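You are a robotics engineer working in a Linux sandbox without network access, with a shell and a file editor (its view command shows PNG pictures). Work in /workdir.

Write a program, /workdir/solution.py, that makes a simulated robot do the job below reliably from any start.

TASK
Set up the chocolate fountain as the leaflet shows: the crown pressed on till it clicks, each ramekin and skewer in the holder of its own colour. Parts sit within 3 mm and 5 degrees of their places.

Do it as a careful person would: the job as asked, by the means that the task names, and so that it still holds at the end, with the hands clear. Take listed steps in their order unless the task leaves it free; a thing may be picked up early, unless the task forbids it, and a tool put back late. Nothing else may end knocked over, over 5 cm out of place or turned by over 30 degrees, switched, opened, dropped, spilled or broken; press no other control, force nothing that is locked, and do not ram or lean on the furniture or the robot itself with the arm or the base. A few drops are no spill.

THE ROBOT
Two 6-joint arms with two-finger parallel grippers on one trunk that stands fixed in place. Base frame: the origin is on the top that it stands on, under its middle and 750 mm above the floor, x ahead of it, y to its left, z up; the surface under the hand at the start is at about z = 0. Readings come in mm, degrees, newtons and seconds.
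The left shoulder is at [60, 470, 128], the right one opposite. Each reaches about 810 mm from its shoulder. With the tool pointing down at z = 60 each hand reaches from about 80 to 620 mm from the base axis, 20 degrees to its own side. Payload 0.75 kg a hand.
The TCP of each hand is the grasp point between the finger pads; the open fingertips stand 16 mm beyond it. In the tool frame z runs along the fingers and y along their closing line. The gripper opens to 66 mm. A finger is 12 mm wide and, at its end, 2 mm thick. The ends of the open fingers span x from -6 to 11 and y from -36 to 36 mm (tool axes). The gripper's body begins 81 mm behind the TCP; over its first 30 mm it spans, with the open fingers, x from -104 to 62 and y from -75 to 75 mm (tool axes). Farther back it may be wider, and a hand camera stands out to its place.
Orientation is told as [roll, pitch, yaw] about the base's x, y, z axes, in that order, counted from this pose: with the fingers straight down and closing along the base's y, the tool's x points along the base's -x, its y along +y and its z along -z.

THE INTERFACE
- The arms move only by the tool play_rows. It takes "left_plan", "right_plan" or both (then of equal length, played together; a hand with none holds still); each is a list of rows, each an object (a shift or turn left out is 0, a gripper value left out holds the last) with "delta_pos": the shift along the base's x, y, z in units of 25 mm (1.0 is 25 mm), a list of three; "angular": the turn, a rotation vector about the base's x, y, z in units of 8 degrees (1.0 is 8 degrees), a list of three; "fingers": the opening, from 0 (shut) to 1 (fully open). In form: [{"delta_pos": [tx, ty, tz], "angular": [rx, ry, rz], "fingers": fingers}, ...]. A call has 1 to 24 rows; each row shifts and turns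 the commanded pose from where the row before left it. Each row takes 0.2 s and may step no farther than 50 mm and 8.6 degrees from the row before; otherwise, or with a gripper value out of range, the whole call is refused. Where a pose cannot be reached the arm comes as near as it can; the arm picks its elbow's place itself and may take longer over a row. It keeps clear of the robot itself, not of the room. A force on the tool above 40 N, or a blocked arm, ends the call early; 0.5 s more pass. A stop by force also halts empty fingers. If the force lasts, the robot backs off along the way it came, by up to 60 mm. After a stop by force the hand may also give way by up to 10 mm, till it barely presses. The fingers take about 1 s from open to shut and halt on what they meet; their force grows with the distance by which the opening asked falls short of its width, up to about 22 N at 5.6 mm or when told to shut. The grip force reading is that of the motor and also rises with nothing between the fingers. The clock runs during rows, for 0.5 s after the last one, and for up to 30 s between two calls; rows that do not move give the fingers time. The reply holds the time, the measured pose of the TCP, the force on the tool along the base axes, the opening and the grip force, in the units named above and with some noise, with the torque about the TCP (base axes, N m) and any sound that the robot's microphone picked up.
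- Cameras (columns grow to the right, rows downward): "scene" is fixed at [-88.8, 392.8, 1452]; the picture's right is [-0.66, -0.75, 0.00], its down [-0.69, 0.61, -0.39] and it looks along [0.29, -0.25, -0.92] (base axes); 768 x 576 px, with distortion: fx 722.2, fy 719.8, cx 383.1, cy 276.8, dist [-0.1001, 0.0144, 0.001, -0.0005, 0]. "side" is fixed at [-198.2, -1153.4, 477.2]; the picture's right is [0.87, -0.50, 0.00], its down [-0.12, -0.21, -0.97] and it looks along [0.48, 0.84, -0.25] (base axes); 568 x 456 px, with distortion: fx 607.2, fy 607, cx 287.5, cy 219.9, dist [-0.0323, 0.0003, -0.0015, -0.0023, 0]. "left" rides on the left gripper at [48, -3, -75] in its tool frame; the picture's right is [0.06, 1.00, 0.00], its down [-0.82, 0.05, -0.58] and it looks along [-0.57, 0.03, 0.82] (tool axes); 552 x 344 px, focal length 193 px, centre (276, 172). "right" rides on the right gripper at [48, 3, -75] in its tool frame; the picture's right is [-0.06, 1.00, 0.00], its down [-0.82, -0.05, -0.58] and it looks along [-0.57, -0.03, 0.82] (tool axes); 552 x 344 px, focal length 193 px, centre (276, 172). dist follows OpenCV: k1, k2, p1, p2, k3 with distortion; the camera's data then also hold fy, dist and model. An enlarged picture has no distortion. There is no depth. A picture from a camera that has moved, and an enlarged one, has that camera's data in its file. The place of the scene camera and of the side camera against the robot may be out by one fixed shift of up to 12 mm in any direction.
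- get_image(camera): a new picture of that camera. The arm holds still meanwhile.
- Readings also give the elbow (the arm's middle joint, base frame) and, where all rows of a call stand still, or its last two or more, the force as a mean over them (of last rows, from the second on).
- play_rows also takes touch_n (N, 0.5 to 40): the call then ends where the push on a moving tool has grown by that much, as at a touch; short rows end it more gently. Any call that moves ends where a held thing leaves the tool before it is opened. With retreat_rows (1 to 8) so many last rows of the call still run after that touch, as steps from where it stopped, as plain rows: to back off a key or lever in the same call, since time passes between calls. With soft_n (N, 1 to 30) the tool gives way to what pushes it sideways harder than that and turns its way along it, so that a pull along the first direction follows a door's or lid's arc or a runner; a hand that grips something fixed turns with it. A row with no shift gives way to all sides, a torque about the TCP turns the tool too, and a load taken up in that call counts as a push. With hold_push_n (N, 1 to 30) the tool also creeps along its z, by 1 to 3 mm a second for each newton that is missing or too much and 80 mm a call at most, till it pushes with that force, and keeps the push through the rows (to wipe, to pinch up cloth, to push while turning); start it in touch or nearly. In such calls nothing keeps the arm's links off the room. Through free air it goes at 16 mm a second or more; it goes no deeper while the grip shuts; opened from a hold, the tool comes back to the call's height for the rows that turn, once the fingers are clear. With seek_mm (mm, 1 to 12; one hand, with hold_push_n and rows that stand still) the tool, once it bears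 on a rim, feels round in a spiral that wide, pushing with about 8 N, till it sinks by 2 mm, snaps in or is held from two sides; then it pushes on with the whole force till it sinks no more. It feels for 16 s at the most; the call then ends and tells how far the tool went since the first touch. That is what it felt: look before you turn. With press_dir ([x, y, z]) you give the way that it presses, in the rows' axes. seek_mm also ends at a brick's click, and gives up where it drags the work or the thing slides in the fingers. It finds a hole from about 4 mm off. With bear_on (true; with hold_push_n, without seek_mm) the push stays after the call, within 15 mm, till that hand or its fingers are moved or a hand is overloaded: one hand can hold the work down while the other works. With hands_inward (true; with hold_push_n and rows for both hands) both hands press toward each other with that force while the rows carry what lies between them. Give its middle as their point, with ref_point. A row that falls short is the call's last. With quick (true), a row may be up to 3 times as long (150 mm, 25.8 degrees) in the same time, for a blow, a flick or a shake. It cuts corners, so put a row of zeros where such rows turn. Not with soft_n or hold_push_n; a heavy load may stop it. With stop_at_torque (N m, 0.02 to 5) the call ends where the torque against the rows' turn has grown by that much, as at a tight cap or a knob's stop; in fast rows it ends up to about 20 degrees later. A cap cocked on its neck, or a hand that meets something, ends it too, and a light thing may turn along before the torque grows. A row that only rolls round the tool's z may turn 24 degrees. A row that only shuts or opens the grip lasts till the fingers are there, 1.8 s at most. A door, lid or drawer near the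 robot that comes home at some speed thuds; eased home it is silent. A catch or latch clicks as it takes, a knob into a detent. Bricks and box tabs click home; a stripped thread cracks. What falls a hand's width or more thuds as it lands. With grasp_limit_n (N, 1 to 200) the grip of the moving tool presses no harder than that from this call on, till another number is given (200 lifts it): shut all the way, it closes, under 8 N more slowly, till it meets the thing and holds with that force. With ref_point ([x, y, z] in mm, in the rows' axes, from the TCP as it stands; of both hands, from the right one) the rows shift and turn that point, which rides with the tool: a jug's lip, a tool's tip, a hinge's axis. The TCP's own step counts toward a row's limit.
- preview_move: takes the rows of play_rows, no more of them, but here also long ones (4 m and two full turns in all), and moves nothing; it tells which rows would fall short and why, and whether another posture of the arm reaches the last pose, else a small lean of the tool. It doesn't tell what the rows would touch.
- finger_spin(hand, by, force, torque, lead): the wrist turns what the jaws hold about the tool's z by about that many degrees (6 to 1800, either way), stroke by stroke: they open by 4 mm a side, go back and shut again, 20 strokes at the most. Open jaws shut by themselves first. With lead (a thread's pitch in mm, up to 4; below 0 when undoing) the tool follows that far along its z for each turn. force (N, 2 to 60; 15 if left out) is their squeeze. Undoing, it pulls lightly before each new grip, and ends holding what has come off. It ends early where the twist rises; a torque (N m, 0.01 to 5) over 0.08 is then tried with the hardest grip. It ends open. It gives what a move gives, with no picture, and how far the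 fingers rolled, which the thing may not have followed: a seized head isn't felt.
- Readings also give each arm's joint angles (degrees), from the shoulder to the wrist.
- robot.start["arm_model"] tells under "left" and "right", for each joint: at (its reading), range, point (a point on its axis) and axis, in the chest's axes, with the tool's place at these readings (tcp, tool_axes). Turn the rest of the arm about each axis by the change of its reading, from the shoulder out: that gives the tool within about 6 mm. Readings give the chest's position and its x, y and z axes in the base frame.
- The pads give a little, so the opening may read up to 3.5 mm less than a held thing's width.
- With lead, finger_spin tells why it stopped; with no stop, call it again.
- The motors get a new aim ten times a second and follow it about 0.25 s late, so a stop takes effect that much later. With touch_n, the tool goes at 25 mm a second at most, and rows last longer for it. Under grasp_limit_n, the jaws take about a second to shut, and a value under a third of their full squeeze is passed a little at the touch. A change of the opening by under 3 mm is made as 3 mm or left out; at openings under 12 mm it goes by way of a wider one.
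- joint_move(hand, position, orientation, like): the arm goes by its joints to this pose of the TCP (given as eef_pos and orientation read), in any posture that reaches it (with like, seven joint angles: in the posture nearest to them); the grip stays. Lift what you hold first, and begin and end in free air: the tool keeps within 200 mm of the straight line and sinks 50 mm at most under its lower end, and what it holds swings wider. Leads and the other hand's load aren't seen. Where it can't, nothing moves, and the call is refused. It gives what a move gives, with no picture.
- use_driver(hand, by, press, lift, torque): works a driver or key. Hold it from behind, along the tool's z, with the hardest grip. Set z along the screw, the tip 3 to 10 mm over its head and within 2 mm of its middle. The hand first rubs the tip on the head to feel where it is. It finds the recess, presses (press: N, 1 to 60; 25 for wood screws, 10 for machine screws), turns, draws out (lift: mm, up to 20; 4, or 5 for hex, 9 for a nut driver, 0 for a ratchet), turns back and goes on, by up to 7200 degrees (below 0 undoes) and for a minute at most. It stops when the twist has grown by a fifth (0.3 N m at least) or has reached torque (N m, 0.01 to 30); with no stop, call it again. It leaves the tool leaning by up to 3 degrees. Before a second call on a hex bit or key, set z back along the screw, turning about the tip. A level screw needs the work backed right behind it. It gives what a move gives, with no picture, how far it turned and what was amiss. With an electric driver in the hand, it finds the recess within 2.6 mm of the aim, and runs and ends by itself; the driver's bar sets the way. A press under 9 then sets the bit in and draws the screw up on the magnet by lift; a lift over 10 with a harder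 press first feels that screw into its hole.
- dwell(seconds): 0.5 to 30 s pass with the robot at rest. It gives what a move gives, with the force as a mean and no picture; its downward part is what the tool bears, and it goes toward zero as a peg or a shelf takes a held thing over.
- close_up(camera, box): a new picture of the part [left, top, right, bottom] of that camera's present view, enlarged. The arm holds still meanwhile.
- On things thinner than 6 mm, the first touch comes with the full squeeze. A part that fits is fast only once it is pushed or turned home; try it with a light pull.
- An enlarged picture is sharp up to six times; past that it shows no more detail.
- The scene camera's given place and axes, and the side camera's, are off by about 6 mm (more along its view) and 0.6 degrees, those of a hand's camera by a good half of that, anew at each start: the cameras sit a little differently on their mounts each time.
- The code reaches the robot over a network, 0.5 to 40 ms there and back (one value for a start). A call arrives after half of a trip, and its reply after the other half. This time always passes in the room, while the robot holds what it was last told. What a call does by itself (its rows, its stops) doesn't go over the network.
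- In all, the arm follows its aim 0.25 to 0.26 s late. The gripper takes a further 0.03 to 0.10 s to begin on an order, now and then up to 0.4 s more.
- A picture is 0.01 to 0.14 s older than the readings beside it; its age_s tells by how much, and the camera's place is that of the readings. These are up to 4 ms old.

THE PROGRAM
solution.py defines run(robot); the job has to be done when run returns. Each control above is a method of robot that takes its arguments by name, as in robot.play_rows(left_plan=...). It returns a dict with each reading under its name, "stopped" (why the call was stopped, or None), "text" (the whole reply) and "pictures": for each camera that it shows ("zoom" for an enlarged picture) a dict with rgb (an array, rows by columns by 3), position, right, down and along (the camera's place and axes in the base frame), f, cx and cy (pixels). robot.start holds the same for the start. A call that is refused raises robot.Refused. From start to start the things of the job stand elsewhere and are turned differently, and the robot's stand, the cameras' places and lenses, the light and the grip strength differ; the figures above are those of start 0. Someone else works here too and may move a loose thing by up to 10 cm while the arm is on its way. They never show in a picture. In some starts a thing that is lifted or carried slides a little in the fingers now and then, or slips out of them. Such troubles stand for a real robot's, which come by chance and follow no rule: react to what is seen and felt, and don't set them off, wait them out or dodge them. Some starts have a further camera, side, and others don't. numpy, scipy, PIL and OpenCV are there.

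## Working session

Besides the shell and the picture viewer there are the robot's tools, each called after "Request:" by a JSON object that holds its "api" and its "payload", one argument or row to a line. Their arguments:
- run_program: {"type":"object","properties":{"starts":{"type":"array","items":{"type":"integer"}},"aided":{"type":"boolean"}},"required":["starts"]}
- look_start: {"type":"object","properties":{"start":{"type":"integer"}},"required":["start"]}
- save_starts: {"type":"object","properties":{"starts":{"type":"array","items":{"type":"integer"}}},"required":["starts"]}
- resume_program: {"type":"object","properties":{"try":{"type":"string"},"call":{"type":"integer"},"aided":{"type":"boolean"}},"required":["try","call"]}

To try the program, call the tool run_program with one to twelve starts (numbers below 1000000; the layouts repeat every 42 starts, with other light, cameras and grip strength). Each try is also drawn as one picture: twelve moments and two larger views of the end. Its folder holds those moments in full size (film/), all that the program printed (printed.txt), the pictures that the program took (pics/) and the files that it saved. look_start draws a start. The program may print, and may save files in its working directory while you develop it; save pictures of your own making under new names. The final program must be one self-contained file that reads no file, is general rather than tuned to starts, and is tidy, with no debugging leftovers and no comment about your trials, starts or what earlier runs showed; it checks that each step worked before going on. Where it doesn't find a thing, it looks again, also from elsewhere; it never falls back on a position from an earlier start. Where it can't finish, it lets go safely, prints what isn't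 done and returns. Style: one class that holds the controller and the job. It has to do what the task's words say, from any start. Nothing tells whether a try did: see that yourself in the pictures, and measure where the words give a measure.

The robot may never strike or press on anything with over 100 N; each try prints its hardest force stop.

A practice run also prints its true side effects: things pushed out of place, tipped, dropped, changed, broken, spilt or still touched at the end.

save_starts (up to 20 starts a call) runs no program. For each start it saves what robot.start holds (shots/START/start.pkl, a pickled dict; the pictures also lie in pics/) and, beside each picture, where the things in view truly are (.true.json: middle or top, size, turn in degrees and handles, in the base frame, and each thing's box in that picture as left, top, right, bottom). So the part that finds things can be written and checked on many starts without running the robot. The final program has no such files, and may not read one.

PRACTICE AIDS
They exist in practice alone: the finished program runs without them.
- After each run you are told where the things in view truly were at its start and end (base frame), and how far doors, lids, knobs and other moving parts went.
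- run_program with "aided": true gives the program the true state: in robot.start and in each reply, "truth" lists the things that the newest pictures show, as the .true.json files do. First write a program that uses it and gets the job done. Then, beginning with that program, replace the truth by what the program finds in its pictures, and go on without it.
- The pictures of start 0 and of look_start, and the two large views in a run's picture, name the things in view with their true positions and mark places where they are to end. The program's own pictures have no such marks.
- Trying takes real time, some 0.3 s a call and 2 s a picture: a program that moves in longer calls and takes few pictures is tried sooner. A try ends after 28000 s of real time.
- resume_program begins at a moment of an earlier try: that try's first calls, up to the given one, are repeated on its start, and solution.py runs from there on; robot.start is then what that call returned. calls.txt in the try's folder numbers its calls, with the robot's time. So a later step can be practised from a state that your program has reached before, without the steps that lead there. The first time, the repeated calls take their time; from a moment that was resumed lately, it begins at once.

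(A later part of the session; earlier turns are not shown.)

```bash
cd /workdir/dev; sed -n 881,1311p src/d_job.py; cat harness.py
```

```text
        grid, room = grid[level & (room > reach)], room[level & (room > reach)]
        merit = np.minimum(room - reach, 35) - 0.1 * norm(grid - self.base.frame[:3, 3] * (0.8, 0.3, 1))
        spots = grid[peaks(grid, merit, 6, 70)]
        poses = [pose(position=spot) for spot in spots if part.kind != "skewer"]
        tilts = (83, 68) if part.kind == "skewer" else [tilt for tilt in KINDS[part.kind].rests if tilt > 80]
        for tilt, spot in itertools.product(tilts, spots[:2]):
            frames = self.resting_poses(part.kind, tilt, spot)
            poses += list(frames[::len(frames) // 6])
        return poses

    def plan_relay(self, part, limit):
        """A plan that sets the part down where a second grip can bring it home, both cheaper than limit."""
        was, best = part.frame, Record(cost=np.inf)
        for spot in self.spare_poses(part):
            part.frame = spot
            onward = self.plan(part, self.seat(part), KINDS[part.kind].rise).cost
            part.frame = was
            if onward < min(limit, best.cost):
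                plan = self.plan(part, spot, KINDS[part.kind].lift)
                plan.cost, plan.spot = max(plan.cost, onward), spot
                best = plan if plan.cost < min(limit, best.cost) else best
            if best.cost < 4:
                break
        return best

    def plan_passing(self, part):
        """A plan that brings a skewer to its holder by way of the other hand."""
        was, best = part.frame, Record(cost=np.inf)
        for placer in self.arms.values():
            part.frame = self.meeting()
            onward = self.plan(part, self.seat(part), KINDS[part.kind].rise, [placer]).cost
            part.frame = was
            for arm, grip, bother in ((self.other(placer), BY_THE_NECK, 3), (placer, BY_THE_END, 8)):
                if onward + bother < best.cost:
                    plan = self.plan(part, self.meeting(), 0, [arm], grip)
                    plan.cost = max(plan.cost, onward) + bother
                    best = plan if plan.cost < best.cost else best
        return best

    # ------------------------------------------------------------ taking

    def aim_at(self, arm, part, plan, tool):
        """Looks at the part from just off the tool's pose and gives the pose that grips it as it is seen."""
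        planned, grasped = middle(part.kind, part.frame), apply(part.frame, 105 * UP)
        self.approach(arm, tool, self.way_out(tool, part.frame, part.kind))
        if not self.look_at(arm.side, part, 3, 3, least=LIKELY):
            part.refuted.append(planned)
            self.lose(part)
            raise RuntimeError("the " + part.kind + " is not where it was")
        if self.held():
            error = apply(part.frame, 105 * UP) - grasped
            arm.shoulder, part.frame = arm.shoulder - error, shifted(part.frame, -error)
        else:
            near = [other for other in self.parts if other is not part and not other.placed
                    and other.frame is not None and norm(middle(other.kind, other.frame) - planned) < 230]
            self.review(near)
            if any(other.frame is None for other in near):
                raise RuntimeError("something has been moved")
            if part.kind == "skewer" and part.frame[2, 2] > 0.99:
                # The fingers are to stand it upright in its socket, where it would wedge if it leant.
                across = np.cross(UP, np.cross(tool[:3, 1], UP))
                part.frame = with_axis(part.frame, part.frame[:3, 2] - across * (across @ part.frame[:3, 2]))
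        cost, tool = self.best_stance(arm, part, plan.grip, plan.hold, part.frame, plan.lift, near=tool)
        if cost == np.inf:
            raise RuntimeError("no room for the fingers at the " + part.kind)
        return tool

    def close_in(self, arm, part, plan):
        """Goes to the part and grips it."""
        tool = self.stance = plan.tool
        arm.opening = self.wide_enough(part)
        for _ in range(3):
            tool = self.aim_at(arm, part, plan, tool)
            out = self.way_out(tool, part.frame, part.kind)
            if norm(shifted(tool, out)[:3, 3] - self.tool(arm)[:3, 3]) < 12:
                break
        self.glide(arm, shifted(tool, 0.6 * out))
        self.glide(arm, shifted(tool, 0.1 * out), step=8)
        self.settle(arm, tool, PADS, 1.2, 0.8, 1.3)
        if norm(apply(self.tool(arm), PADS) - apply(tool, PADS)) > 5:
            raise RuntimeError("the fingers don't get round the " + part.kind)
        width = self.set_fingers(arm, 0)
        if not plan.grip.width - 6 < width < plan.grip.width + 4:
            raise RuntimeError("the grip on the " + part.kind + " failed")
        arm.part, arm.grip, arm.hold, arm.opening = part, plan.grip, inverse(self.tool(arm)) @ part.frame, width
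        arm.sighted = False

    def lift(self, arm, height):
        """Raises the part; lets it go again if it drags its rack up with it or slides in the fingers."""
        part, start, hold = arm.part, self.tool(arm), arm.hold
        if part.kind == "skewer":
            self.glide(arm, shifted(start, 18 * UP), step=6)
            if self.tool(arm)[2, 3] < start[2, 3] + 14 - part.tries / 2:
                self.glide(arm, shifted(start, -2 * UP), step=6)
                self.release(arm)
                raise RuntimeError("the skewer sticks")
        self.glide(arm, shifted(start, height * UP), step=8)
        self.look_in_hand(arm)
        slide = (middle(part.kind, start @ hold) - middle(part.kind, start @ arm.hold))[2]
        if slide > 3 and part.kind not in ("auger", "tower", "skewer") and part.tries < 6:
            self.glide(arm, shifted(start, (slide + 4) * UP), step=6)
            self.glide(arm, shifted(start, (slide - 1) * UP), step=3, learn=0)
            self.release(arm)
            raise RuntimeError("the " + part.kind + " slid in the fingers")

    def fetch(self, part):
        """Picks the part up in the way that gets it to its place, directly or by a detour; gives the arm."""
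        for self.least_gap in GAPS:
            plan = self.plan(part, self.seat(part), KINDS[part.kind].rise)
            if plan.cost > (4 if part.kind == "skewer" else 10):
                detour = self.plan_passing(part) if part.kind == "skewer" else self.plan_relay(part, plan.cost - 3)
                plan = detour if detour.cost < plan.cost else plan
            if plan.cost < np.inf:
                break
        else:
            self.lose(part)
            raise RuntimeError("no grip suits the " + part.kind)
        self.close_in(plan.arm, part, plan)
        self.least_gap, part.last_seen, part.refuted, part.gripped = GAPS[0], None, [], True
        part.backdrop = Record(view=self.last_glance, place=part.frame)
        self.lift(plan.arm, plan.lift)
        part.spot = getattr(plan, "spot", None)
        return plan.arm

    def meeting(self):
        """Where a skewer is passed from hand to hand: between the mast and the fountain."""
        return pose(position=(max(self.base.frame[0, 3] - 150, 160), 0, 150))

    def hand_over(self, giver):
        """Passes a skewer to the other hand, which takes whichever end of the handle is free."""
        part, taker = giver.part, self.other(giver)
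        cost, tool = self.best_stance(giver, part, giver.grip, giver.hold, self.meeting(), 0)
        if cost == np.inf:
            raise RuntimeError("the skewer can't be held out")
        self.approach(giver, tool, 0)
        self.look_in_hand(giver)
        if giver.grip is BY_THE_NECK:
            plan = self.plan(part, self.seat(part), KINDS[part.kind].rise, [taker])
        else:
            plan = self.plan(part, part.frame, 0, [taker], BY_THE_NECK)
        if plan.cost == np.inf:
            raise RuntimeError("the other hand can't take the skewer")
        self.close_in(taker, part, plan)
        giver.part, giver.opening = None, 30
        self.set_fingers(giver, giver.opening)
        away = self.tool(giver)
        self.glide(giver, shifted(away, -60 * away[:3, 2]), step=15)
        self.park(giver)
        self.look_in_hand(taker)
        return taker

    # ------------------------------------------------------------ placing

    def align(self, arm, part, view, point):
        """Corrects the arm's model so that near a point it agrees with what the part goes on."""
        if part.kind in ON_THE_TOWER:
            group = [other for other in self.parts if other.placed and other.kind in ("tower",) + ON_THE_TOWER]
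        else:
            group = [self.base] + [other for other in self.parts if other.placed and other.kind in ORDER[:2]]
        fit = locate(view, bodies(group), point, doubt_of(self.base.frame, 1.8, 0.4, 0.5), self.others(group))
        if fit.score < FOUND or len(fit.edges.points) < 20:
            return False
        arm.shoulder, view.frame = arm.shoulder - fit.motion[:3], shifted(view.frame, -fit.motion[:3])
        part.frame = shifted(part.frame, -fit.motion[:3])
        return True

    def seat_view(self, arm, part):
        """A view of the part and the surroundings of its seat."""
        around = circle(30, -25, 8) if part.kind in ON_THE_TOWER else circle(90, 0, 8)
        return self.take_view(arm.side, np.r_[outline(part), apply(self.seat(part), around)], 15)

    def look_at_seat(self, arm, height):
        """Measures the part in the hand and what it goes on in one view.  False if the latter doesn't show."""
        part = arm.part
        part.frame = self.tool(arm) @ arm.hold
        view = self.seat_view(arm, part)
        self.look_in_hand(arm, view)
        return self.align(arm, part, view, apply(self.seat(part), height * UP))

    def over_seat(self, arm, height):
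        """The tool's pose that holds its part so high over the seat, turned as it is now."""
        seat = self.seat(arm.part)
        frame = with_axis(self.tool(arm) @ arm.hold, seat[:3, 2])
        return pose(frame[:3, :3], seat[:3, 3] + height * UP) @ inverse(arm.hold)

    def height(self, arm):
        """How high the held part is over its seat."""
        return apply(self.tool(arm), arm.hold[:3, 3])[2] - self.seat(arm.part)[2, 3]

    def press(self, arm, height, aside=0, stir=0.0):
        """Lowers the part toward a height, stirring it round at the end; tells the height it got to."""
        goal = shifted(self.over_seat(arm, height), aside)
        path = self.line(arm, goal, 4)
        if stir:
            turns = [polar(stir * min(1, k / 3, (18 - k) / 3), 45 * k) for k in range(1, 19)]
            path += list(solve(arm.shoulder, shifted(goal, np.array(turns)), path[-1]))
        self.follow(arm, path, learn=0)
        self.check_grip(arm)
        return self.height(arm)

    def descend(self, arm, height):
        """Lowers the part in stages, so that it can't be forced if it jams."""
        while self.height(arm) > height + 6:
            aim = max(height, self.height(arm) - 24)
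            if self.press(arm, aim) > aim + 6 and self.press(arm, aim, stir=2) > aim + 6:
                raise RuntimeError("the " + arm.part.kind + " jams")

    def pass_gate(self, arm, height, level, aside):
        """Lines the part up over a narrow place and lowers it in; backs off and tries again if it sticks."""
        for attempt in range(6):
            self.descend(arm, height + 6)
            if self.height(arm) < height + 1.5:
                self.glide(arm, self.over_seat(arm, height + 6), step=6)
            if aside < 2:
                self.look_at_seat(arm, height + level)
            nudge = polar(2 * aside * (attempt > 1), 90 * attempt)
            self.settle(arm, shifted(self.over_seat(arm, height + 4), nudge), apply(arm.hold, level * UP),
                        aside, 2.5, 5)
            if (aside >= 2 or self.press(arm, height - 8, nudge) < height - 3.5
                    or self.press(arm, height - 9, nudge, stir=2.5) < height - 3.5):
                return
        raise RuntimeError("the " + arm.part.kind + " doesn't go in")

    def press_home(self, arm):
        """Presses the part down till it bears on its seat, and the crown till it clicks."""
        part = arm.part
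        if part.kind == "crown" and part.spot is None:
            for push in (4, 10, 16, 22, 28, 34):
                self.press(arm, -push)
                if self.clicked:
                    return
        elif self.press(arm, -3) > min(KINDS[part.kind].gates[-1][0] / 3, 3.5) and part.spot is None:
            self.press(arm, -6, stir=2)

    def place(self, arm):
        """Brings the held part over its seat, lowers it home and lets it go."""
        part = arm.part
        details, home = KINDS[part.kind], part.spot is None
        rise, gates = (details.rise, details.gates) if home else (details.lift, ())
        cost, tool = self.best_stance(arm, part, arm.grip, arm.hold, self.seat(part), rise)
        if cost == np.inf:
            raise RuntimeError("the " + part.kind + " can't be placed as it is held")
        self.stance, arm.sighted = tool, False
        self.approach(arm, tool, rise * UP)
        if part.kind == "skewer" and gates:
            self.sight_tip(arm)
        if not home:
            self.look_in_hand(arm)
        elif not self.look_at_seat(arm, gates[0][0]):
            self.review_base()
        if norm(self.over_seat(arm, rise)[:2, 3] - self.tool(arm)[:2, 3]) > 35:
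            raise RuntimeError("the " + part.kind + " is not over its place")
        self.glide(arm, self.over_seat(arm, gates[0][0] + 14 if gates else rise - 8))
        for gate in gates:
            self.pass_gate(arm, *gate)
        self.descend(arm, 4)
        self.press_home(arm)
        self.release(arm)
        view = self.seat_view(arm, part)
        if home:
            self.align(arm, part, view, part.frame[:3, 3])
        if part.kind == "skewer" and home:
            part.frame = self.seat(part)
            found = self.fit_part(view, part, part.frame, 1.5, 1.5).score > FOUND + 0.1
        else:
            found = self.look_at(arm.side, part, 1.5, 2, view)
        part.spot = None
        if not found:
            self.lose(part)

    def release(self, arm):
        """Eases the push, opens the fingers and draws the hand away."""
        self.follow(arm, [self.joints(arm)], learn=0)
        part, tool = arm.part, self.tool(arm)
        part.frame = tool @ arm.hold
        arm.part, arm.opening = None, self.wide_enough(part)
        self.set_fingers(arm, arm.opening)
        self.glide(arm, shifted(tool, self.way_out(tool, part.frame, part.kind)), step=8)

    def check_seated(self, part):
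        """Counts the part as placed if it was last seen in its seat."""
        if part.frame is not None:
            seat = self.seat(part)
            off = inverse(seat) @ part.frame
            slack = 1.8 if part.kind in ("auger", "skewer") else 1
            seated = max(norm(off[:2, 3]) / 3.5, abs(off[2, 3]) / 3, angle_between(off[:3, 2], UP) / DEG / 4.5) < slack
            part.placed = seated and (part.kind != "crown" or self.clicked or part.tries > 3)
< truncated lines 288-302 >
...frame, arm.opening = self.tool(arm) @ arm.hold, self.reading[arm.side + "_opening"]
            self.glide(arm, shifted(self.tool(arm), self.lift_for(part, arm.grip) * UP), step=8, learn=0)
        elif not arm.parked:
            self.set_fingers(arm, arm.opening)
            tool = self.tool(arm)
            if self.clearance(arm, self.joints(arm), arm.opening) < 15:
                self.glide(arm, shifted(tool, 15 * UP - 35 * tool[:3, 2]), step=8, learn=0)

    def set_aside(self, arm):
        """Puts the held part down in a free spot or, failing that, on whatever lies below."""
        part = arm.part
        for spot in self.spare_poses(part):
            if self.best_stance(arm, part, arm.grip, arm.hold, spot, KINDS[part.kind].lift)[0] < np.inf:
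                part.spot = spot
                self.attempt(self.place, arm)
                break
        if arm.part:
            for _ in range(30):
                goal = shifted(self.tool(arm), -15 * UP)
                if not self.follow(arm, self.line(arm, goal, 5), learn=0) or self.tool(arm)[2, 3] > goal[2, 3] + 7:
                    break
            self.release(arm)
            self.lose(part)
        part.spot = None

    def recover(self, part):
        """Gets back to a known state after a step went wrong."""
        if self.stance is not None:
            self.failed_stances.append(self.stance)
        for arm in sorted(self.arms.values(), key=lambda arm: arm.part is not None):
            self.attempt(self.back_off, arm)
        for arm in self.arms.values():
            if arm.part is None:
                self.park(arm)
            elif part.tries % 2 == 0 and arm.grip is KINDS["skewer"]:
                arm.grip = BY_THE_END
            elif part.tries % (6 if part.kind == "skewer" else 2) == 0:
                self.set_aside(arm)
                self.park(arm)
        if not self.held():
            self.review_all()
            if part.tries % 3 == 0 and not part.gripped:
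                # A thing that can't be got at may have been mistaken for the part.
                self.lose(part)
                part.refuted += [middle(part.kind, part.last_seen)] if part.last_seen is not None else []

    def review_all(self):
        self.review_base()
        loose = [part for part in self.parts if part.frame is not None and not part.placed]
        for side in (-1, 1):
            self.review([part for part in loose if part.frame is not None
                         and side * (part.frame[1, 3] - self.base.frame[1, 3]) > 0])
        self.review([part for part in self.parts if part.placed])

    def attempt(self, step, *arguments):
        """Runs a step and tells whether it got through."""
        try:
            step(*arguments)
        except self.troubles as trouble:
            self.last_trouble = str(trouble)
            return False
        return True

    # ------------------------------------------------------------ the whole job

    def get_ready(self):
        self.park_both()
        self.fixtures, self.parts, self.sightings = [], [], []
        self.base = self.rack = None
        self.base = Record(kind="base", frame=self.find_base())
        self.fixtures.append(self.base)
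        self.calibrate()
        self.register_scene()
        self.survey()

    def install(self, part):
        """Brings a part to its place, or a stage nearer to it."""
        arm, self.stance = next((arm for arm in self.arms.values() if arm.part is part), None), None
        if arm is None:
            self.glance()
            for lost in self.parts:
                if lost is not part and lost.frame is None and lost.tries < 2:
                    lost.tries += not self.attempt(self.find_again, lost)
            if part.frame is None:
                self.find_again(part)
            self.park_both()
            if self.check_seated(part):
                return
            arm = self.fetch(part)
        else:
            self.look_in_hand(arm)
        while arm.grip is not KINDS[part.kind]:
            arm = self.hand_over(arm)
        self.place(arm)
        self.check_seated(part)

    def finish(self):
        for arm in self.arms.values():
            if arm.part:
                self.attempt(self.set_aside, arm)
            self.park(arm)
        self.review_all()

    def run(self):
        if not any(self.attempt(self.get_ready) for _ in range(3)):
            print("Not done: nothing was set up, because", self.last_trouble)
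            return
        for _ in range(3):
            while todo := [part for part in self.parts if not part.placed]:
                part = min((part for part in todo if part.kind == todo[0].kind),
                           key=lambda part: (not among(part, self.held()), part.tries // 2))
                part.tries += 1
                if part.tries > 10:
                    break
                if not self.attempt(self.install, part):
                    self.attempt(self.recover, part)
            self.attempt(self.finish)
            if todo or all(part.placed for part in self.parts):
                break
        left = [part.kind for part in self.parts if not part.placed]
        if left:
            print("Not in place:", ", ".join(left), "-", self.last_trouble)
        elif not self.clicked:
            print("All parts are in place, but the crown was not heard to click.")
        else:
            print("The fountain is set up.")


def run(robot):
    FountainJob(robot).run()
"""Development wrapper: records calls, logs steps and draws every fit."""
import sys,os,time,pickle,traceback,copy
import numpy as np, cv2
cv2.setNumThreads(1)
import job as J, dbg
LOG=None; N=[0]; T0=time.time(); REC=[]
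def log(*a): print('%4d'%N[0],*a,file=LOG,flush=True)
class Tap:
    def __init__(s,robot): s.robot=robot; s.start=robot.start; s.Refused=robot.Refused
    def __getattr__(s,name):
        def call(**kw):
            r=getattr(s.robot,name)(**kw); N[0]+=1
            keep={k:v for k,v in r.items() if k!='pictures'}
            if r.get('pictures'): keep['pictures']={k:{**p,'rgb':cv2.imencode('.jpg',p['rgb'],[1,97,cv2.IMWRITE_JPEG_SAMPLING_FACTOR,cv2.IMWRITE_JPEG_SAMPLING_FACTOR_444])[1]} for k,p in r['pictures'].items()}
            pickle.dump((name,kw,keep),s.f); s.f.flush()
            if r.get('stopped'): log('STOP',r['stopped'])
            for k in r:
                if 'out of reach' in k: log('STOP short',r[k])
            for line in r.get('text','').splitlines():
                if 'sound' in line.lower() or 'heard' in line.lower() or 'note' in line.lower(): log('HEARD',line[:200])
            return r
        return call
def tilt(F): return np.degrees(np.arccos(np.clip(F[2,2],-1,1)))
def fmt(F): return 'None' if F is None else '%s t%.1f'%(F[:3,3].round(1),tilt(F))
FITS=[]
def shot(view,bodies,others,label):
    im=dbg.overlay(view,bodies,others,size=400); cv2.putText(im,'%d %s'%(N[0],label),(4,16),0,.5,(0,255,255),1,cv2.LINE_AA)
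    cv2.imwrite('fits/%04d_%d.jpg'%(N[0],len([f for f in FITS if f==N[0]])),im[...,::-1]); FITS.append(N[0])
def wrap(name,after=None,before=None):
    old=getattr(J.FountainJob,name)
    def new(s,*a,**k):
        b=before(s,*a,**k) if before else None
        r=old(s,*a,**k)
        if after: after(s,r,b,*a,**k)
        return r
    setattr(J.FountainJob,name,new)
LAST={}
oldloc=J.locate
def locate(view,bodies,centre,doubt,others=(),**k):
    f=oldloc(view,bodies,centre,doubt,others,**k); LAST.update(view=view,bodies=bodies,fit=f,others=others)
    who=sys._getframe(1).f_code.co_name
    if who not in('fit_part','fit_rack','find_base','<listcomp>'):
        log('   locate',who,bodies[0][0][0].name,'score %.2f n %d'%(f.score,len(f.edges.points)),f.motion[:3].round(1),np.degrees(f.motion[3:6]).round(2),'sd',np.sqrt(np.diag(f.doubt))[:3] if f.score else '')
        shot(view,[(s,f.move@F) for s,F in bodies],others,'%s %.2f'%(who,f.score))
    return f
J.locate=locate
def a_fit(s,r,b,view,part,frame,shift,tl):
    who=sys._getframe(2).f_code.co_name; name=part.kind
    if who in('<listcomp>','search','<genexpr>','fit_lying','fit_upright','rate_rack'): return
    if who=='review' and r.score>.55: return
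    if who=='look_closer': who=sys._getframe(3).f_code.co_name
    log('   fit',who,view.camera,name,'%.2f n%d'%(r.score,len(r.edges.points)),fmt(r.frame),'moved',(J.middle(name,r.frame)-J.middle(name,frame)).round(1),'%.1fdeg'%np.degrees(J.angle_between(r.frame[:3,2],frame[:3,2])))
    shot(view,[(J.SHAPES[name],r.frame)],s.others([part]),'%s %.2f'%(name,r.score))
wrap('fit_part',a_fit)
def state(s): return {k:v for k,v in s.__dict__.items() if k not in('robot','troubles')}
def dump(s,tag): pickle.dump(state(s),open('state_%s.pkl'%tag,'wb'))
def a_cal(s,r,b):
    for a in s.arms.values(): log('CAL',a.side,np.degrees(a.offsets),a.home-J.SHOULDERS[a.side],a.mount[:3,3]-a.told_mount[:3,3],'%.4f'%a.lens)
    log('CAL base',fmt(s.base.frame),'%.0fs'%(time.time()-T0))
wrap('calibrate',a_cal)
def a_survey(s,r,b):
    log('SURVEY rack',fmt(s.rack),'%.0fs'%(time.time()-T0))
    for p in s.parts: log('  ',p.kind,None if p.frame is None else (J.middle(p.kind,p.frame).round(0),round(float(tilt(p.frame)))),p.colour if p.kind in('ramekin','skewer') else '',p.holder)
wrap('survey',a_survey)
def b_inst(s,part): log('INSTALL',part.kind,fmt(part.frame),'%.0fs'%(time.time()-T0)); dump(s,'%04d'%N[0])
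wrap('install',None,b_inst)
oldcs=J.FountainJob.check_seated
def cs(s,part):
    off=J.inverse(s.seat(part))@part.frame if part.frame is not None else None; r=oldcs(s,part)
    if off is None or J.norm(off[:3,3])<40: log('DONE' if r else 'NOT SEATED',part.kind,fmt(off))
    return r
J.FountainJob.check_seated=cs
def pl(r): return (r.arm.side,r.lean,round(float(r.cost),1)) if r.cost<np.inf else None
def a_plan(s,r,b,part,*a,**k):
    if sys._getframe(2).f_code.co_name not in('plan_relay','plan_passing'): log('  plan',pl(r),'%.1fs'%(time.time()-b))
wrap('plan',a_plan,lambda s,*a,**k: time.time())
wrap('plan_relay',lambda s,r,b,*a: log('  RELAY',pl(r),fmt(getattr(r,'spot',None)),'%.1fs'%(time.time()-b)),lambda s,*a,**k: time.time())
def a_settle(s,r,b,arm,goal,point,*a): log('  settle',N[0]-b,(J.apply(s.tool(arm),point)-J.apply(goal,point)).round(1))
wrap('settle',a_settle,lambda s,*a:N[0])
wrap('set_fingers',lambda s,r,b,arm,o: log('  grip',o,'->',r) if o==0 else 0)
def a_press(s,r,b,arm,height,aside=0,stir=0): log('  stir' if stir else '  push','to %.0f h %.1f'%(height,r),'off',(J.apply(s.tool(arm),arm.hold[:3,3])-s.seat(arm.part)[:3,3])[:2].round(1),'F',s.reading[arm.side+'_ft_force'])
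wrap('press',a_press)
def attempt(s,step,*a):
    try: step(*a)
    except s.troubles as t:
        s.last_trouble=str(t); log('TROUBLE',repr(t),'<',' '.join(f.name for f in traceback.extract_tb(t.__traceback__) if f.name not in('new','attempt')))
        if not isinstance(t,RuntimeError): log(traceback.format_exc())
        dump(s,'%04dt'%N[0]); return False
    return True
J.FountainJob.attempt=attempt
wrap('lose',None,lambda s,p: log('LOST',p.kind,fmt(p.frame))) if 0 else None
oldlose=J.FountainJob.lose
J.FountainJob.lose=staticmethod(lambda p: (log('LOST',p.kind,fmt(p.frame)),oldlose(p))[1])
wrap('find_again',lambda s,r,b,p: log('FOUND',p.kind,fmt(p.frame),p.holder))
wrap('travel',lambda s,r,b,arm,goal: log('  travel',arm.side,np.degrees(goal).round(),'err',(s.tool(arm)[:3,3]-J.chain(arm.shoulder,goal)[0][:3,3]).round(1)))
wrap('swing',lambda s,r,b,arm,goal: log('  swing',arm.side,np.degrees(goal).round(),np.degrees(s.joints(arm)).round()))
oldend=J.shaft_end
def shaft_end(view,frame):
    e=oldend(view,frame); log('  tip',e); F=J.inverse(view.frame)@frame
    z=np.arange(90,-42,-.33); side=np.cross(F[:3,2],F[:3,3]); side/=J.norm(side)
    im=cv2.remap(view.rgb,J.pixels(view,J.apply(F,z[:,None]*J.UP)[:,None]+np.arange(-9,9.1,.3)[:,None]*side).astype(np.float32),None,cv2.INTER_LINEAR)[...,::-1].copy()
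    if e is not None: k=int((92.3-e)/.33); im[k,:18]=im[k,-18:]=(0,255,0)
    cv2.putText(im,'%d'%N[0],(2,12),0,.4,(255,255,255)); cv2.putText(im,'%.0f'%e if e is not None else '-',(2,30),0,.4,(255,255,255)); cv2.imwrite('fits/tip%04d.png'%N[0],im)
    return e
J.shaft_end=shaft_end
wrap('is_genuine',lambda s,r,b,p,f: 0 if r or f.score<.5 else log('  not genuine',p.kind,'%.2f'%f.score,fmt(f.frame),'new %.2f'%s.newness(p,f.frame) if p.backdrop else ''))
def a_note(s,r,b,p,f):
    if p.kind!='skewer' or s.holder_colours and p.last_seen is not None:
        log('  note',p.kind,'%.2f'%f.score,fmt(p.frame),'slid',(p.frame[2,3]-f.frame[2,3]).round(),'new %.2f'%s.newness(p,f.frame) if p.backdrop else '')
        if tilt(f.frame)>5 or p.last_seen is not None: shot(f.view,[(J.SHAPES[p.kind],f.frame)],s.others([p]),'note %s %.2f'%(p.kind,f.score))
wrap('note',a_note)
wrap('oddities',lambda s,r,b,t: log('  odd',[o[:2].astype(int).tolist() for o in r]))
oldnov=J.FountainJob.novelties
def novelties(s,p):
    r=list(oldnov(s,p)); log('  new',[o.astype(int).tolist() for o in r]); dump(s,'%04dn'%N[0])
    cv2.imwrite('fits/%04d_9.jpg'%N[0],np.clip(s.last_glance.rgb[...,::-1]*.7+J.changes(p.backdrop.view,s.last_glance)[...,None]*(0,200,0),0,255).astype(np.uint8))
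    return r
J.FountainJob.novelties=novelties
wrap('rate_rack',lambda s,r,b,v,f: log('  rack %.2f'%r[0],fmt(r[1])))
wrap('plan_passing',lambda s,r,b,*a: log('  PASS',pl(r)))
def inject(rates,seed):
    """Practice only: lets each part go once, somewhere along its carry, to exercise the recovery."""
    rng=np.random.default_rng(seed); old=J.FountainJob.travel
    def travel(s,arm,goal):
        p=arm.part
        if p and not hasattr(p,'tested'):
            p.tested=True
            if rng.random()<rates.get(p.kind,rates.get('*',0)):
                arm.shoulder=arm.home; path=s.route(arm,s.joints(arm),goal); path=path[:max(1,int(np.ceil(len(path)*rng.random()**.7)))]
                if (np.sign(path[:,4])==np.sign(s.joints(arm)[4])).all():
                    s.follow(arm,path); log('DROP',p.kind,fmt(s.tool(arm)@arm.hold))
                    s.set_fingers(arm,min(66,arm.opening+8)); s.robot.dwell(seconds=1)
                    raise RuntimeError('let go for the test')
        return old(s,arm,goal)
    J.FountainJob.travel=travel
def run(robot,body=None):
    global LOG
    if os.path.exists('/workdir/dev/drops.txt'):
        start=int(''.join(c for c in os.getcwd().split('start')[-1] if c.isdigit()) or 0); rates=eval(open('/workdir/dev/drops.txt').read()).get(start)
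        if rates: inject(rates,start)
    LOG=open('log.txt','w'); os.makedirs('fits',exist_ok=True); tap=Tap(robot); tap.__dict__['f']=open('calls.pkl','wb'); pickle.dump(robot.start,tap.f)
    try:
        (body or J.run)(tap)
    except Exception: log(traceback.format_exc()); print(traceback.format_exc()[-400:])
    import resource; log('END %.0fs cpu %.0fs mem %dMB'%(time.time()-T0,time.process_time(),resource.getrusage(resource.RUSAGE_SELF).ru_maxrss/1024))
```

```bash
cd /workdir/dev; cat rec.py replay.py s.sh m.py; sed -n 1165,1185p src/d_job.py; ls /workdir/runs | tail -8; for s in 14 17 21 22; do echo == $s; grep -h 'note \|DROP\|  new ' /workdir/runs/021_start$s/log.txt | cut -c1-170 | head -60; done
```

```text
import pickle, numpy as np, cv2, glob
import job as J
def folder(run,start): return '/workdir/runs/%03d_start%d'%(run,start)
def calls(run,start):
    f=open(folder(run,start)+'/calls.pkl','rb'); s=pickle.load(f); C=[]
    while True:
        try: C.append(pickle.load(f))
        except Exception: break
    return s,C
def picture(C,n):
    p=dict(next(iter(C[n-1][2]['pictures'].values()))); p['rgb']=cv2.imdecode(p['rgb'],1); return p
class Fake:
    class Refused(Exception): pass
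def state(run,start,tag):
    s=J.FountainJob.__new__(J.FountainJob); s.__dict__.update(pickle.load(open(folder(run,start)+'/state_%s.pkl'%tag,'rb'))); s.robot=Fake(); s.troubles=(RuntimeError,); s.__dict__.setdefault("least_gap",2.5); s.__dict__.setdefault("first_plans",[])
    return s
"""Replays recorded replies into the job's code from a saved state, to collect the views that it fitted."""
from rec import *
class Replay:
    class Refused(Exception): pass
    def __init__(s,C,n): s.C,s.n=C,n
    def __getattr__(s,name):
        def call(**kw):
            k,_,r=s.C[s.n]
            if k!=name: raise RuntimeError('diverged %d %s %s'%(s.n,k,name))
            s.n+=1; r=dict(r)
            if r.get('pictures'): r['pictures']={'zoom':picture(s.C,s.n)}
            return r
        return call
#!/bin/bash
# summary of runs: s.sh RUN [START...]
r=$1; shift
if [ $# = 0 ]; then ds=$(ls -d /workdir/runs/$(printf %03d $r)_*); else ds=$(for s in "$@"; do echo /workdir/runs/$(printf %03d $r)_start$s; done); fi
for d in $ds; do echo "== $(basename $d): $(tail -1 $d/printed.txt | cut -c1-150)"; grep -a 'DROP\|TROUBLE\|STOP\|NOT SEATED\|LOST\|FOUND\|RELAY\|END\|Traceback\|stir' $d/log.txt | cut -c1-${W:-170} | awk '{k=$2$3$4$5$6$7; if(k!=p||$2=="stir")print; p=k}' | head -${H:-25}; done
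"""python m.py RUN START cols name name ... : montage of fit overlays"""
import sys,glob,cv2; from mont import montage
d='/workdir/runs/%03d_start%s'%(int(sys.argv[1]),sys.argv[2]); ims=[]
for n in sys.argv[4:]:
    a,_,b=n.partition('_'); ims+=[cv2.imread(f)[...,::-1] for f in sorted(glob.glob('%s/fits/%04d_%s.jpg'%(d,int(a),b or '*')))]
cols=int(sys.argv[3]); montage(ims,cols,'/workdir/dev/m.png',scale=min(1,1500/400/cols))
            slack = 1.8 if part.kind in ("auger", "skewer") else 1
            seated = max(norm(off[:2, 3]) / 3.5, abs(off[2, 3]) / 3, angle_between(off[:3, 2], UP) / DEG / 4.5) < slack
            part.placed = seated and (part.kind != "crown" or self.clicked or part.tries > 3)
            if part.placed:
                part.frame = pose(with_axis(part.frame, UP)[:3, :3], seat[:3, 3])
        return part.placed

    # ------------------------------------------------------------ recovering

    def back_off(self, arm):
        """Takes the hand clear of the work, with its part if that is still between the fingers."""
        part = arm.part
        # Only the tower can slide on to a narrower step of its own and still be held.
        if part and self.set_fingers(arm, 0) < (27 if part.kind == "tower" else arm.opening - 4):
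            part.frame, part.spot, arm.part = self.tool(arm) @ arm.hold, None, None
            self.lose(part)
        if arm.part:
            part.frame, arm.opening = self.tool(arm) @ arm.hold, self.reading[arm.side + "_opening"]
            self.glide(arm, shifted(self.tool(arm), self.lift_for(part, arm.grip) * UP), step=8, learn=0)
        elif not arm.parked:
            self.set_fingers(arm, arm.opening)
020_start18
020_start19
021_start10
021_start14
021_start17
021_start19
021_start21
021_start22
== 14
  59   note basin 0.79 [460.1 253.5  12.1] t0.0 slid 2.0 
  60   note large tier 0.83 [279.4 368.2  12.1] t0.1 slid 1.0 
  61   note medium tier 0.87 [293.1 235.3  12.1] t0.4 slid 1.0 
  62   note small tier 0.82 [ 408.7 -270.6   12.3] t0.1 slid 1.0 
  63   note tower 0.78 [ 410.  -182.9   12.2] t0.2 slid 2.0 
  64   note auger 0.78 [502.1 387.7  24. ] t0.9 slid 7.0 
  65   note ramekin 0.94 [ 326.  -199.    12.6] t0.5 slid 1.0 
  66   note ramekin 0.93 [ 246.6 -232.4   12.3] t0.5 slid 0.0 
  67   note ramekin 0.94 [ 263.  -384.4   12.7] t0.5 slid 1.0 
  68   note crown 0.88 [ 362.9 -437.6    0.3] t0.5 slid -25.0 
 104 DROP ramekin [ 303.2 -104.2   70. ] t0.2
 117   new [[222, -129, 0], [252, -237, 12], [662, 627, 0], [622, 633, 0], [715, 636, 0], [487, 625, 0]]
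 118   note ramekin 0.84 [ 213.8 -128.    49.6] t166.6 slid 11.0 new 1.00
 209 DROP basin [449.4 122.8 103.5] t0.7
 222   new [[473, 270, 12], [489, 158, 12], [610, 630, 0], [729, 631, 0], [92, 485, 0], [335, 671, 0]]
 223   note basin 0.73 [474.  239.3  72.9] t67.6 slid -4.0 new 0.95
 235   new [[473, 270, 12], [487, 158, 12], [729, 633, 0], [49, 523, 0], [590, 632, 0], [-20, 445, 0]]
 236   note basin 0.73 [474.6 294.2  72.6] t67.7 slid -4.0 new 0.73
 249   new [[473, 270, 12], [489, 158, 12], [597, 631, 0], [706, 630, 0], [99, 485, 0], [334, 671, 0]]
 251   note basin 0.77 [454.4 135.2  50.9] t46.8 slid 2.0 new 1.00
 297 DROP auger [398.   12.7 160.3] t0.3
 311   note auger 0.75 [399.   16.8  81.1] t0.1 slid 0.0 new 0.96
 325 DROP tower [436.9 -66.6 273. ] t32.3
 338   new [[476, -67, 34], [428, -190, 12], [382, 90, 118], [729, 633, 0], [39, 529, 0], [618, 627, 0]]
 344   note tower 0.66 [440.5 -93.8  56.7] t43.0 slid 24.0 new 1.00
 360   new [[475, -65, 44], [428, -190, 12], [385, 90, 118], [531, 632, 0], [650, 629, 0], [323, 669, 0]]
 366   note tower 0.64 [438.9 -93.4  59.6] t41.8 slid 15.0 new 1.00
 451 DROP large tier [319.1 320.9  90.6] t0.5
 464   new [[271, 373, 12], [322, 310, 12], [573, 629, 0], [729, 628, 0], [45, 528, 0], [652, 631, 0]]
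 465   note large tier 0.80 [318.1 320.1  19. ] t6.8 slid 2.0 new 1.00
 506 DROP medium tier [378.   53.4 255.5] t0.3
 518   new [[292, 234, 12], [399, 82, 100], [729, 633, 0], [496, 627, 0], [566, 627, 0], [639, 630, 0]]
 520   note medium tier 0.83 [386.   61.4 127.9] t111.3 slid -4.0 new 1.00
 549   note medium tier 0.80 [387.2  47.1 140. ] t111.7 slid 10.0 new 1.00
 565   new [[292, 234, 12], [357, 55, 102], [322, 88, 66], [466, 93, 24], [440, -51, 102], [311, 8, 66]]
 567   note medium tier 0.81 [374.9  43.  180.2] t111.7 slid 48.0 new 1.00
 582   new [[292, 234, 12], [357, 55, 102], [320, 90, 66], [468, 93, 24], [414, -50, 122], [309, 8, 66]]
 588   note medium tier 0.60 [242.  228.   56.1] t81.4 slid 2.0 new 0.85
 599   new [[292, 234, 12], [357, 55, 102], [322, 88, 66], [468, 93, 24], [414, -50, 122], [311, 8, 66]]
 605   note medium tier 0.67 [383.8  45.7 149.8] t111.9 slid 4.0 new 1.00
 618   new [[292, 234, 12], [357, 55, 102], [322, 88, 66], [466, 93, 24], [443, -49, 100], [313, 8, 66]]
 647   note medium tier 0.64 [480.3 597.1  38.5] t59.6 slid 7.0 new 0.74
 658   new [[292, 234, 12], [357, 55, 102], [322, 88, 66], [466, 91, 24], [441, -49, 100], [311, 8, 66]]
 664   note medium tier 0.59 [241.7 200.3  56.3] t81.4 slid 2.0 new 0.75
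 675   new [[291, 234, 12], [357, 55, 102], [320, 90, 66], [466, 93, 24], [438, -51, 100], [311, 8, 66]]
 715   note medium tier 0.60 [241.2  43.8  56.5] t82.8 slid -5.0 new 0.56
 728   new [[292, 234, 12], [357, 55, 102], [322, 88, 66], [468, 91, 24], [414, -50, 122], [309, 8, 66]]
 734   note medium tier 0.59 [242.3 257.4  56.2] t81.4 slid 6.0 new 0.59
== 17
  61   note basin 0.75 [356.6 308.1  11.9] t0.1 slid 2.0 
  62   note large tier 0.80 [252.6 480.5  12.7] t0.2 slid 2.0 
  63   note medium tier 0.85 [167.6 346.   12.2] t0.1 slid 0.0 
  64   note small tier 0.84 [ 280.  -203.8   11.9] t0.2 slid 0.0 
  65   note tower 0.78 [ 310.2 -128.8   12. ] t0.1 slid 3.0 
  66   note auger 0.73 [397.1 441.8  24. ] t0.4 slid 12.0 
  67   note ramekin 0.94 [ 166.  -311.5   13.2] t3.6 slid 5.0 
  68   note ramekin 0.95 [ 218.4 -123.4   12.1] t0.5 slid 0.0 
  69   note ramekin 0.71 [ 123.8 -199.3   11.1] t6.6 slid 6.0 
  70   note crown 0.88 [ 270.6 -394.7    0. ] t0.5 slid -25.0 
 112 DROP ramekin [220.3 121.5 123.7] t0.3
 124   new [[225, -120, 12], [228, 133, 24], [-16, 857, 0], [47, -636, 0], [63, -671, 0], [54, -453, 0]]
 126   note ramekin 0.94 [220.3 121.2  30.3] t0.6 slid 0.0 new 1.00
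 161 DROP ramekin [ 204.3 -212.2   75.7] t0.5
 173   note ramekin 0.63 [ 210.4 -220.3   18.7] t19.2 slid -51.0 new 1.00
 211 DROP basin [354.9 211.3  97.7] t0.3
 224   new [[369, 333, 12], [388, 233, 12], [-435, 460, 0], [255, 918, 0], [294, 1054, 0], [619, 709, 0]]
 225   note basin 0.72 [370.9 319.3  73.1] t67.8 slid 7.0 new 0.87
 239   new [[372, 334, 12], [386, 234, 12], [-13, 836, 0], [255, 927, 0], [175, 936, 0], [37, 1031, 0]]
 241   note basin 0.71 [355.2 209.3  37.6] t35.7 slid 1.0 new 1.00
 277 DROP auger [279.5 106.8 141.1] t0.3
 290   new [[433, 505, 0], [193, 289, 12], [-11, 855, 0], [-433, 464, 0], [254, 942, 0], [298, 1050, 0]]
 292   note auger 0.76 [152.1 262.3  21.9] t88.9 slid -7.0 new 1.00
 345 DROP tower [ 300.4 -104.5  151. ] t2.1
 359   new [[328, -109, 12], [1317, -132, 0], [-13, 853, 0], [44, 1042, 0], [60, 580, 0], [242, 902, 0]]
 360   note tower 0.79 [ 299.6 -106.1   12. ] t0.2 slid 0.0 new 1.00
 405 DROP large tier [301.9 425.4  98.3] t0.7
 417   new [[249, 482, 12], [307, 424, 12], [-16, 857, 0], [-435, 460, 0], [246, 898, 0], [394, 689, 0]]
 419   note large tier 0.83 [302.4 420.5  17.4] t0.1 slid 6.0 new 1.00
 438   note large tier 0.83 [302.2 418.1  15.4] t0.1 slid 1.0 new 0.89
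 541 DROP crown [325.2 -88.1 222.2] t11.9
 553   new [[275, -398, 0], [337, -81, 12], [1288, -385, 0], [234, 887, 0], [412, 929, 0], [-421, 482, 0]]
 555   note crown 0.89 [330.3 -86.5  12. ] t0.6 slid -23.0 new 1.00
== 21
  61   note basin 0.83 [439.3 272.5  12.2] t0.2 slid 2.0 
  62   note large tier 0.78 [264.  440.7   9.7] t10.1 slid 2.0 
  63   note medium tier 0.91 [297.7 259.7  12.6] t0.1 slid 2.0 
  64   note small tier 0.75 [ 407.2 -253.    12.2] t0.3 slid 1.0 
  65   note tower 0.81 [ 396.2 -171.4   12.4] t0.1 slid 4.0 
  66   note auger 0.79 [476.3 407.7  24. ] t0.2 slid 9.0 
  67   note ramekin 0.96 [ 257.6 -192.4   12.2] t0.5 slid 0.0 
  68   note ramekin 0.94 [ 325.5 -376.5   12.7] t0.5 slid 2.0 
  70   note crown 0.85 [ 409.6 -342.8   12.2] t1.0 slid -18.0 
  71   note ramekin 0.80 [ 222.9 -345.6   27.7] t91.4 slid 2.0 
 382 DROP skewer [482.9 -77.7  83.6] t0.8
 395   new [[459, -58, 24], [-116, -686, 0], [523, -170, 24], [495, -331, 148], [-550, -536, 0], [500, -254, 152]]
 401   note skewer 0.68 [ 458.7 -135.3   22.2] t84.7 slid 0.0 new 1.00
 463 DROP skewer [396.9 -85.   77.4] t0.3
 478   new [[-118, -686, 0], [525, -257, 24], [-111, 542, 0], [-176, 595, 0], [409, -95, 24], [-529, -724, 0]]
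 544   note skewer 0.90 [419.8 -61.   24.1] t19.0 slid 12.0 new 0.88
 635 DROP skewer [ 432.  -180.7  131.5] t10.5
 653   new [[521, -304, 24], [316, -193, 12], [-118, -686, 0], [-124, 543, 0], [-175, 586, 0], [494, -143, 50]]
 654   note skewer 0.76 [ 489.5 -273.8  106.6] t139.0 slid -11.0 new 1.00
 674 DROP skewer [438.7 -71.   76.7] t0.2
 691   new [[-113, -686, 0], [538, -349, 0], [455, -93, 12], [-534, -594, 0]]
 693   note skewer 0.81 [ 490.1 -312.3  103.5] t137.0 slid 11.0 new 1.00
 713 DROP skewer [ 385.6 -135.4  138.5] t10.7
 731   new [[381, -126, 12], [333, -167, 12], [523, -389, 0], [-118, -686, 0], [456, -100, 12], [500, -215, 48]]
 732   note skewer 0.71 [ 424.2 -156.7   18.6] t90.1 slid 2.0 new 1.00
 786   new [[522, -289, 24], [454, -77, 24], [520, -187, 24], [401, -113, 12], [468, 118, 152], [390, 149, 152]]
 788   note skewer 0.84 [441.8 -74.1  24. ] t3.4 slid 0.0 new 1.00
 797   new [[523, -316, 24], [385, -121, 12], [433, -73, 130], [-118, -686, 0], [468, 118, 152], [406, -16, 128]]
 803   note skewer 0.68 [ 306.2 -165.2   18.2] t90.1 slid 2.0 new 1.00
 830   new [[523, -316, 24], [-113, -686, 0], [389, -118, 12], [433, -71, 128], [464, 118, 150], [-115, 539, 0]]
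 836   note skewer 0.68 [ 310.7 -164.1   12.9] t71.2 slid 2.0 new 1.00
 862   new [[321, -187, 12], [534, -357, 0], [386, -113, 42], [-108, -685, 0], [433, -71, 114], [464, 118, 150]]
 868   note skewer 0.61 [445.6 -50.2 113.2] t19.7 slid 0.0 new 0.56
 887   new [[321, -187, 12], [534, -355, 0], [386, -113, 42], [-108, -685, 0], [433, -71, 114], [464, 118, 150]]
 893   note skewer 0.54 [ 296.4 -171.1   13.2] t70.5 slid 4.0 new 1.00
1030   new [[385, -119, 12], [-117, 539, 0], [472, -40, 126], [-178, 588, 0], [-536, -607, 0]]
1109   new [[385, -119, 12], [472, -40, 126], [-113, -686, 0], [-189, 606, 0], [-142, 547, 0]]
1192   new [[385, -119, 12], [472, -40, 126], [-131, 544, 0], [-182, 596, 0], [-108, -685, 0], [1, 670, 0]]
1198   note skewer 0.66 [ 41.3 638.8 121.6] t159.8 slid -2.0 new 1.00
1209   new [[385, -119, 12], [-113, -686, 0], [472, -40, 126], [-185, 598, 0], [-142, 549, 0]]
== 22
  62   note basin 0.81 [410.4 306.5  12.1] t0.1 slid 2.0 
  63   note large tier 0.86 [306.1 499.4  10.8] t10.4 slid 1.0 
  64   note medium tier 0.84 [259.3 282.1  11.9] t0.2 slid 0.0 
  65   note small tier 0.84 [ 363.1 -217.8   12.4] t0.2 slid 1.0 
  66   note tower 0.81 [ 347.1 -115.    12.5] t0.1 slid 1.0 
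  67   note auger 0.77 [451.7 440.8  24. ] t0.2 slid 4.0 
  68   note ramekin 0.95 [ 270.8 -213.1   12.2] t0.5 slid 0.0 
  69   note ramekin 0.96 [ 243.6 -285.    12.4] t0.4 slid 1.0 
  70   note ramekin 0.95 [ 271.  -125.    12.5] t0.4 slid 0.0 
  71   note crown 0.88 [ 322.6 -396.1    0.4] t0.9 slid -22.0 
 333   note small tier 0.84 [ 363.7 -216.    12.7] t0.7 slid -5.0 new 0.92
 422 DROP skewer [ 459.  -102.5   66.6] t2.5
 436   new [[506, -162, 0], [452, -296, 134], [-125, -610, 0], [-38, -561, 0]]
 458   note skewer 0.74 [257.   88.6 193.5] t175.3 slid 54.0 new 1.00
 486 DROP skewer [334.8 -42.6 112.3] t1.7
 502   new [[484, -58, 0], [506, -171, 0], [464, -168, 24], [-217, 519, 0], [-125, -610, 0], [63, -513, 0]]
 503   note skewer 0.84 [490.8  46.9  60.8] t110.2 slid 14.0 new 1.00
 529 DROP skewer [374.3 -67.3  74.9] t0.4
 544   new [[337, -133, 12], [459, -217, 38]]
 545   note skewer 0.87 [389.3 -80.3  11.9] t32.2 slid 3.0 new 1.00
 569 DROP skewer [ 421.2 -161.6   88. ] t2.0
 587   note skewer 0.67 [ 425.6 -156.5   88.3] t6.6 slid 0.0 new 1.00
 612 DROP skewer [397.3 -36.8  76.7] t0.5
 630   new [[398, -84, 12], [463, -297, 36], [-125, -610, 0], [-38, -561, 0], [71, 476, 0]]
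 631   note skewer 0.79 [333.1  -2.5  25.1] t86.2 slid 11.0 new 1.00
 656 DROP skewer [ 412.7 -190.1   87.7] t0.6
 676   new [[456, -124, 24], [452, -353, 0]]
 677   note skewer 0.80 [371.6 -79.5  68.3] t108.1 slid 0.0 new 1.00
 701   new [[473, -121, 24], [395, -80, 28], [337, -133, 12], [-227, 525, 0], [-27, -560, 0], [-277, 569, 0]]
 702   note skewer 0.77 [381.4 -66.1  80. ] t105.8 slid 14.0 new 1.00
 719   new [[473, -121, 24], [395, -80, 28], [337, -133, 12], [-224, 523, 0], [-281, 572, 0], [-25, -559, 0]]
 721   note skewer 0.80 [386.5 -80.3  31.2] t25.7 slid 2.0 new 1.00
 789   new [[477, -116, 24], [395, -80, 28], [337, -133, 12], [361, 188, 60], [-202, 518, 0], [-279, 567, 0]]
 790   note skewer 0.78 [394.9 -83.7  31.3] t44.3 slid -3.0 new 1.00
 809   new [[477, -116, 24], [395, -80, 28], [337, -133, 12], [363, 187, 54], [-215, 520, 0], [-262, 554, 0]]
 810   note skewer 0.76 [374.8 -68.6  57.4] t90.5 slid 25.0 new 1.00
 828   new [[477, -116, 24], [472, -257, 22], [407, -89, 12], [414, -201, 12], [-219, 521, 0], [-270, 559, 0]]
 829   note skewer 0.78 [394.6 -83.7  30.6] t44.6 slid -4.0 new 1.00
 850   new [[477, -116, 24], [472, -257, 22], [407, -89, 12], [414, -201, 12], [-217, 519, 0], [-273, 562, 0]]
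 856   note skewer 0.70 [ 435.9 -147.3   24.2] t28.5 slid 3.0 new 1.00
 891   new [[476, -118, 34], [403, -82, 12], [-275, 562, 0], [-221, 520, 0], [363, 187, 54], [322, -149, 12]]
 892   note skewer 0.79 [411.4 -96.1  12.4] t35.3 slid -22.0 new 1.00
 910   new [[476, -118, 34], [402, -86, 12], [-276, 563, 0], [-217, 519, 0], [363, 187, 54], [324, -151, 12]]
 911   note skewer 0.79 [407.2 -94.2  11.7] t38.9 slid -25.0 new 1.00
 930   new [[476, -118, 34], [402, -86, 12], [-214, 518, 0], [-278, 563, 0], [363, 187, 54], [324, -151, 12]]
 932   note skewer 0.83 [406.1 -68.7 116.1] t126.8 slid 25.0 new 1.00
 949   new [[471, -123, 36], [398, -80, 12], [337, -133, 12], [-205, 516, 0], [-277, 561, 0], [363, 187, 54]]
 951   note skewer 0.83 [385.7 -86.5  12.5] t26.7 slid -2.0 new 1.00
 968   new [[471, -123, 36], [398, -80, 12], [337, -133, 12], [-203, 516, 0], [-277, 561, 0], [363, 187, 54]]
 970   note skewer 0.81 [406.5 -68.5 117.7] t127.6 slid 26.0 new 1.00
1021   new [[479, -116, 24], [473, -256, 22], [405, -83, 12], [-214, 518, 0], [-275, 562, 0], [361, 187, 52]]
1022   note skewer 0.86 [378.5 -65.2  65.4] t95.7 slid 29.0 new 1.00
1051   note skewer 0.90 [383.8 -72.9  55.8] t89.8 slid 21.0 new 1.00
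1071   new [[500, -112, 0], [728, 129, 0], [511, 13, 0], [707, -59, 0], [711, 38, 0], [663, 119, 0]]
1072   note skewer 0.85 [428.4 -72.5 133.7] t146.6 slid 25.0 new 1.00
1091   new [[500, -112, 0], [728, 129, 0], [511, 13, 0], [707, -59, 0], [711, 39, 0], [663, 119, 0]]
1113   note skewer 0.83 [387.3 -85.2  11.7] t26.1 slid 8.0 new 1.00
1130   new [[500, -112, 0], [728, 129, 0], [511, 13, 0], [707, -59, 0], [492, -273, 0], [711, 38, 0]]
1135   note skewer 0.71 [ 465.6 -245.2   21.8] t17.3 slid 21.0 new 1.00
1151   new [[499, -114, 0], [728, 129, 0], [511, 13, 0], [707, -59, 0], [492, -277, 0], [710, 41, 0]]
```

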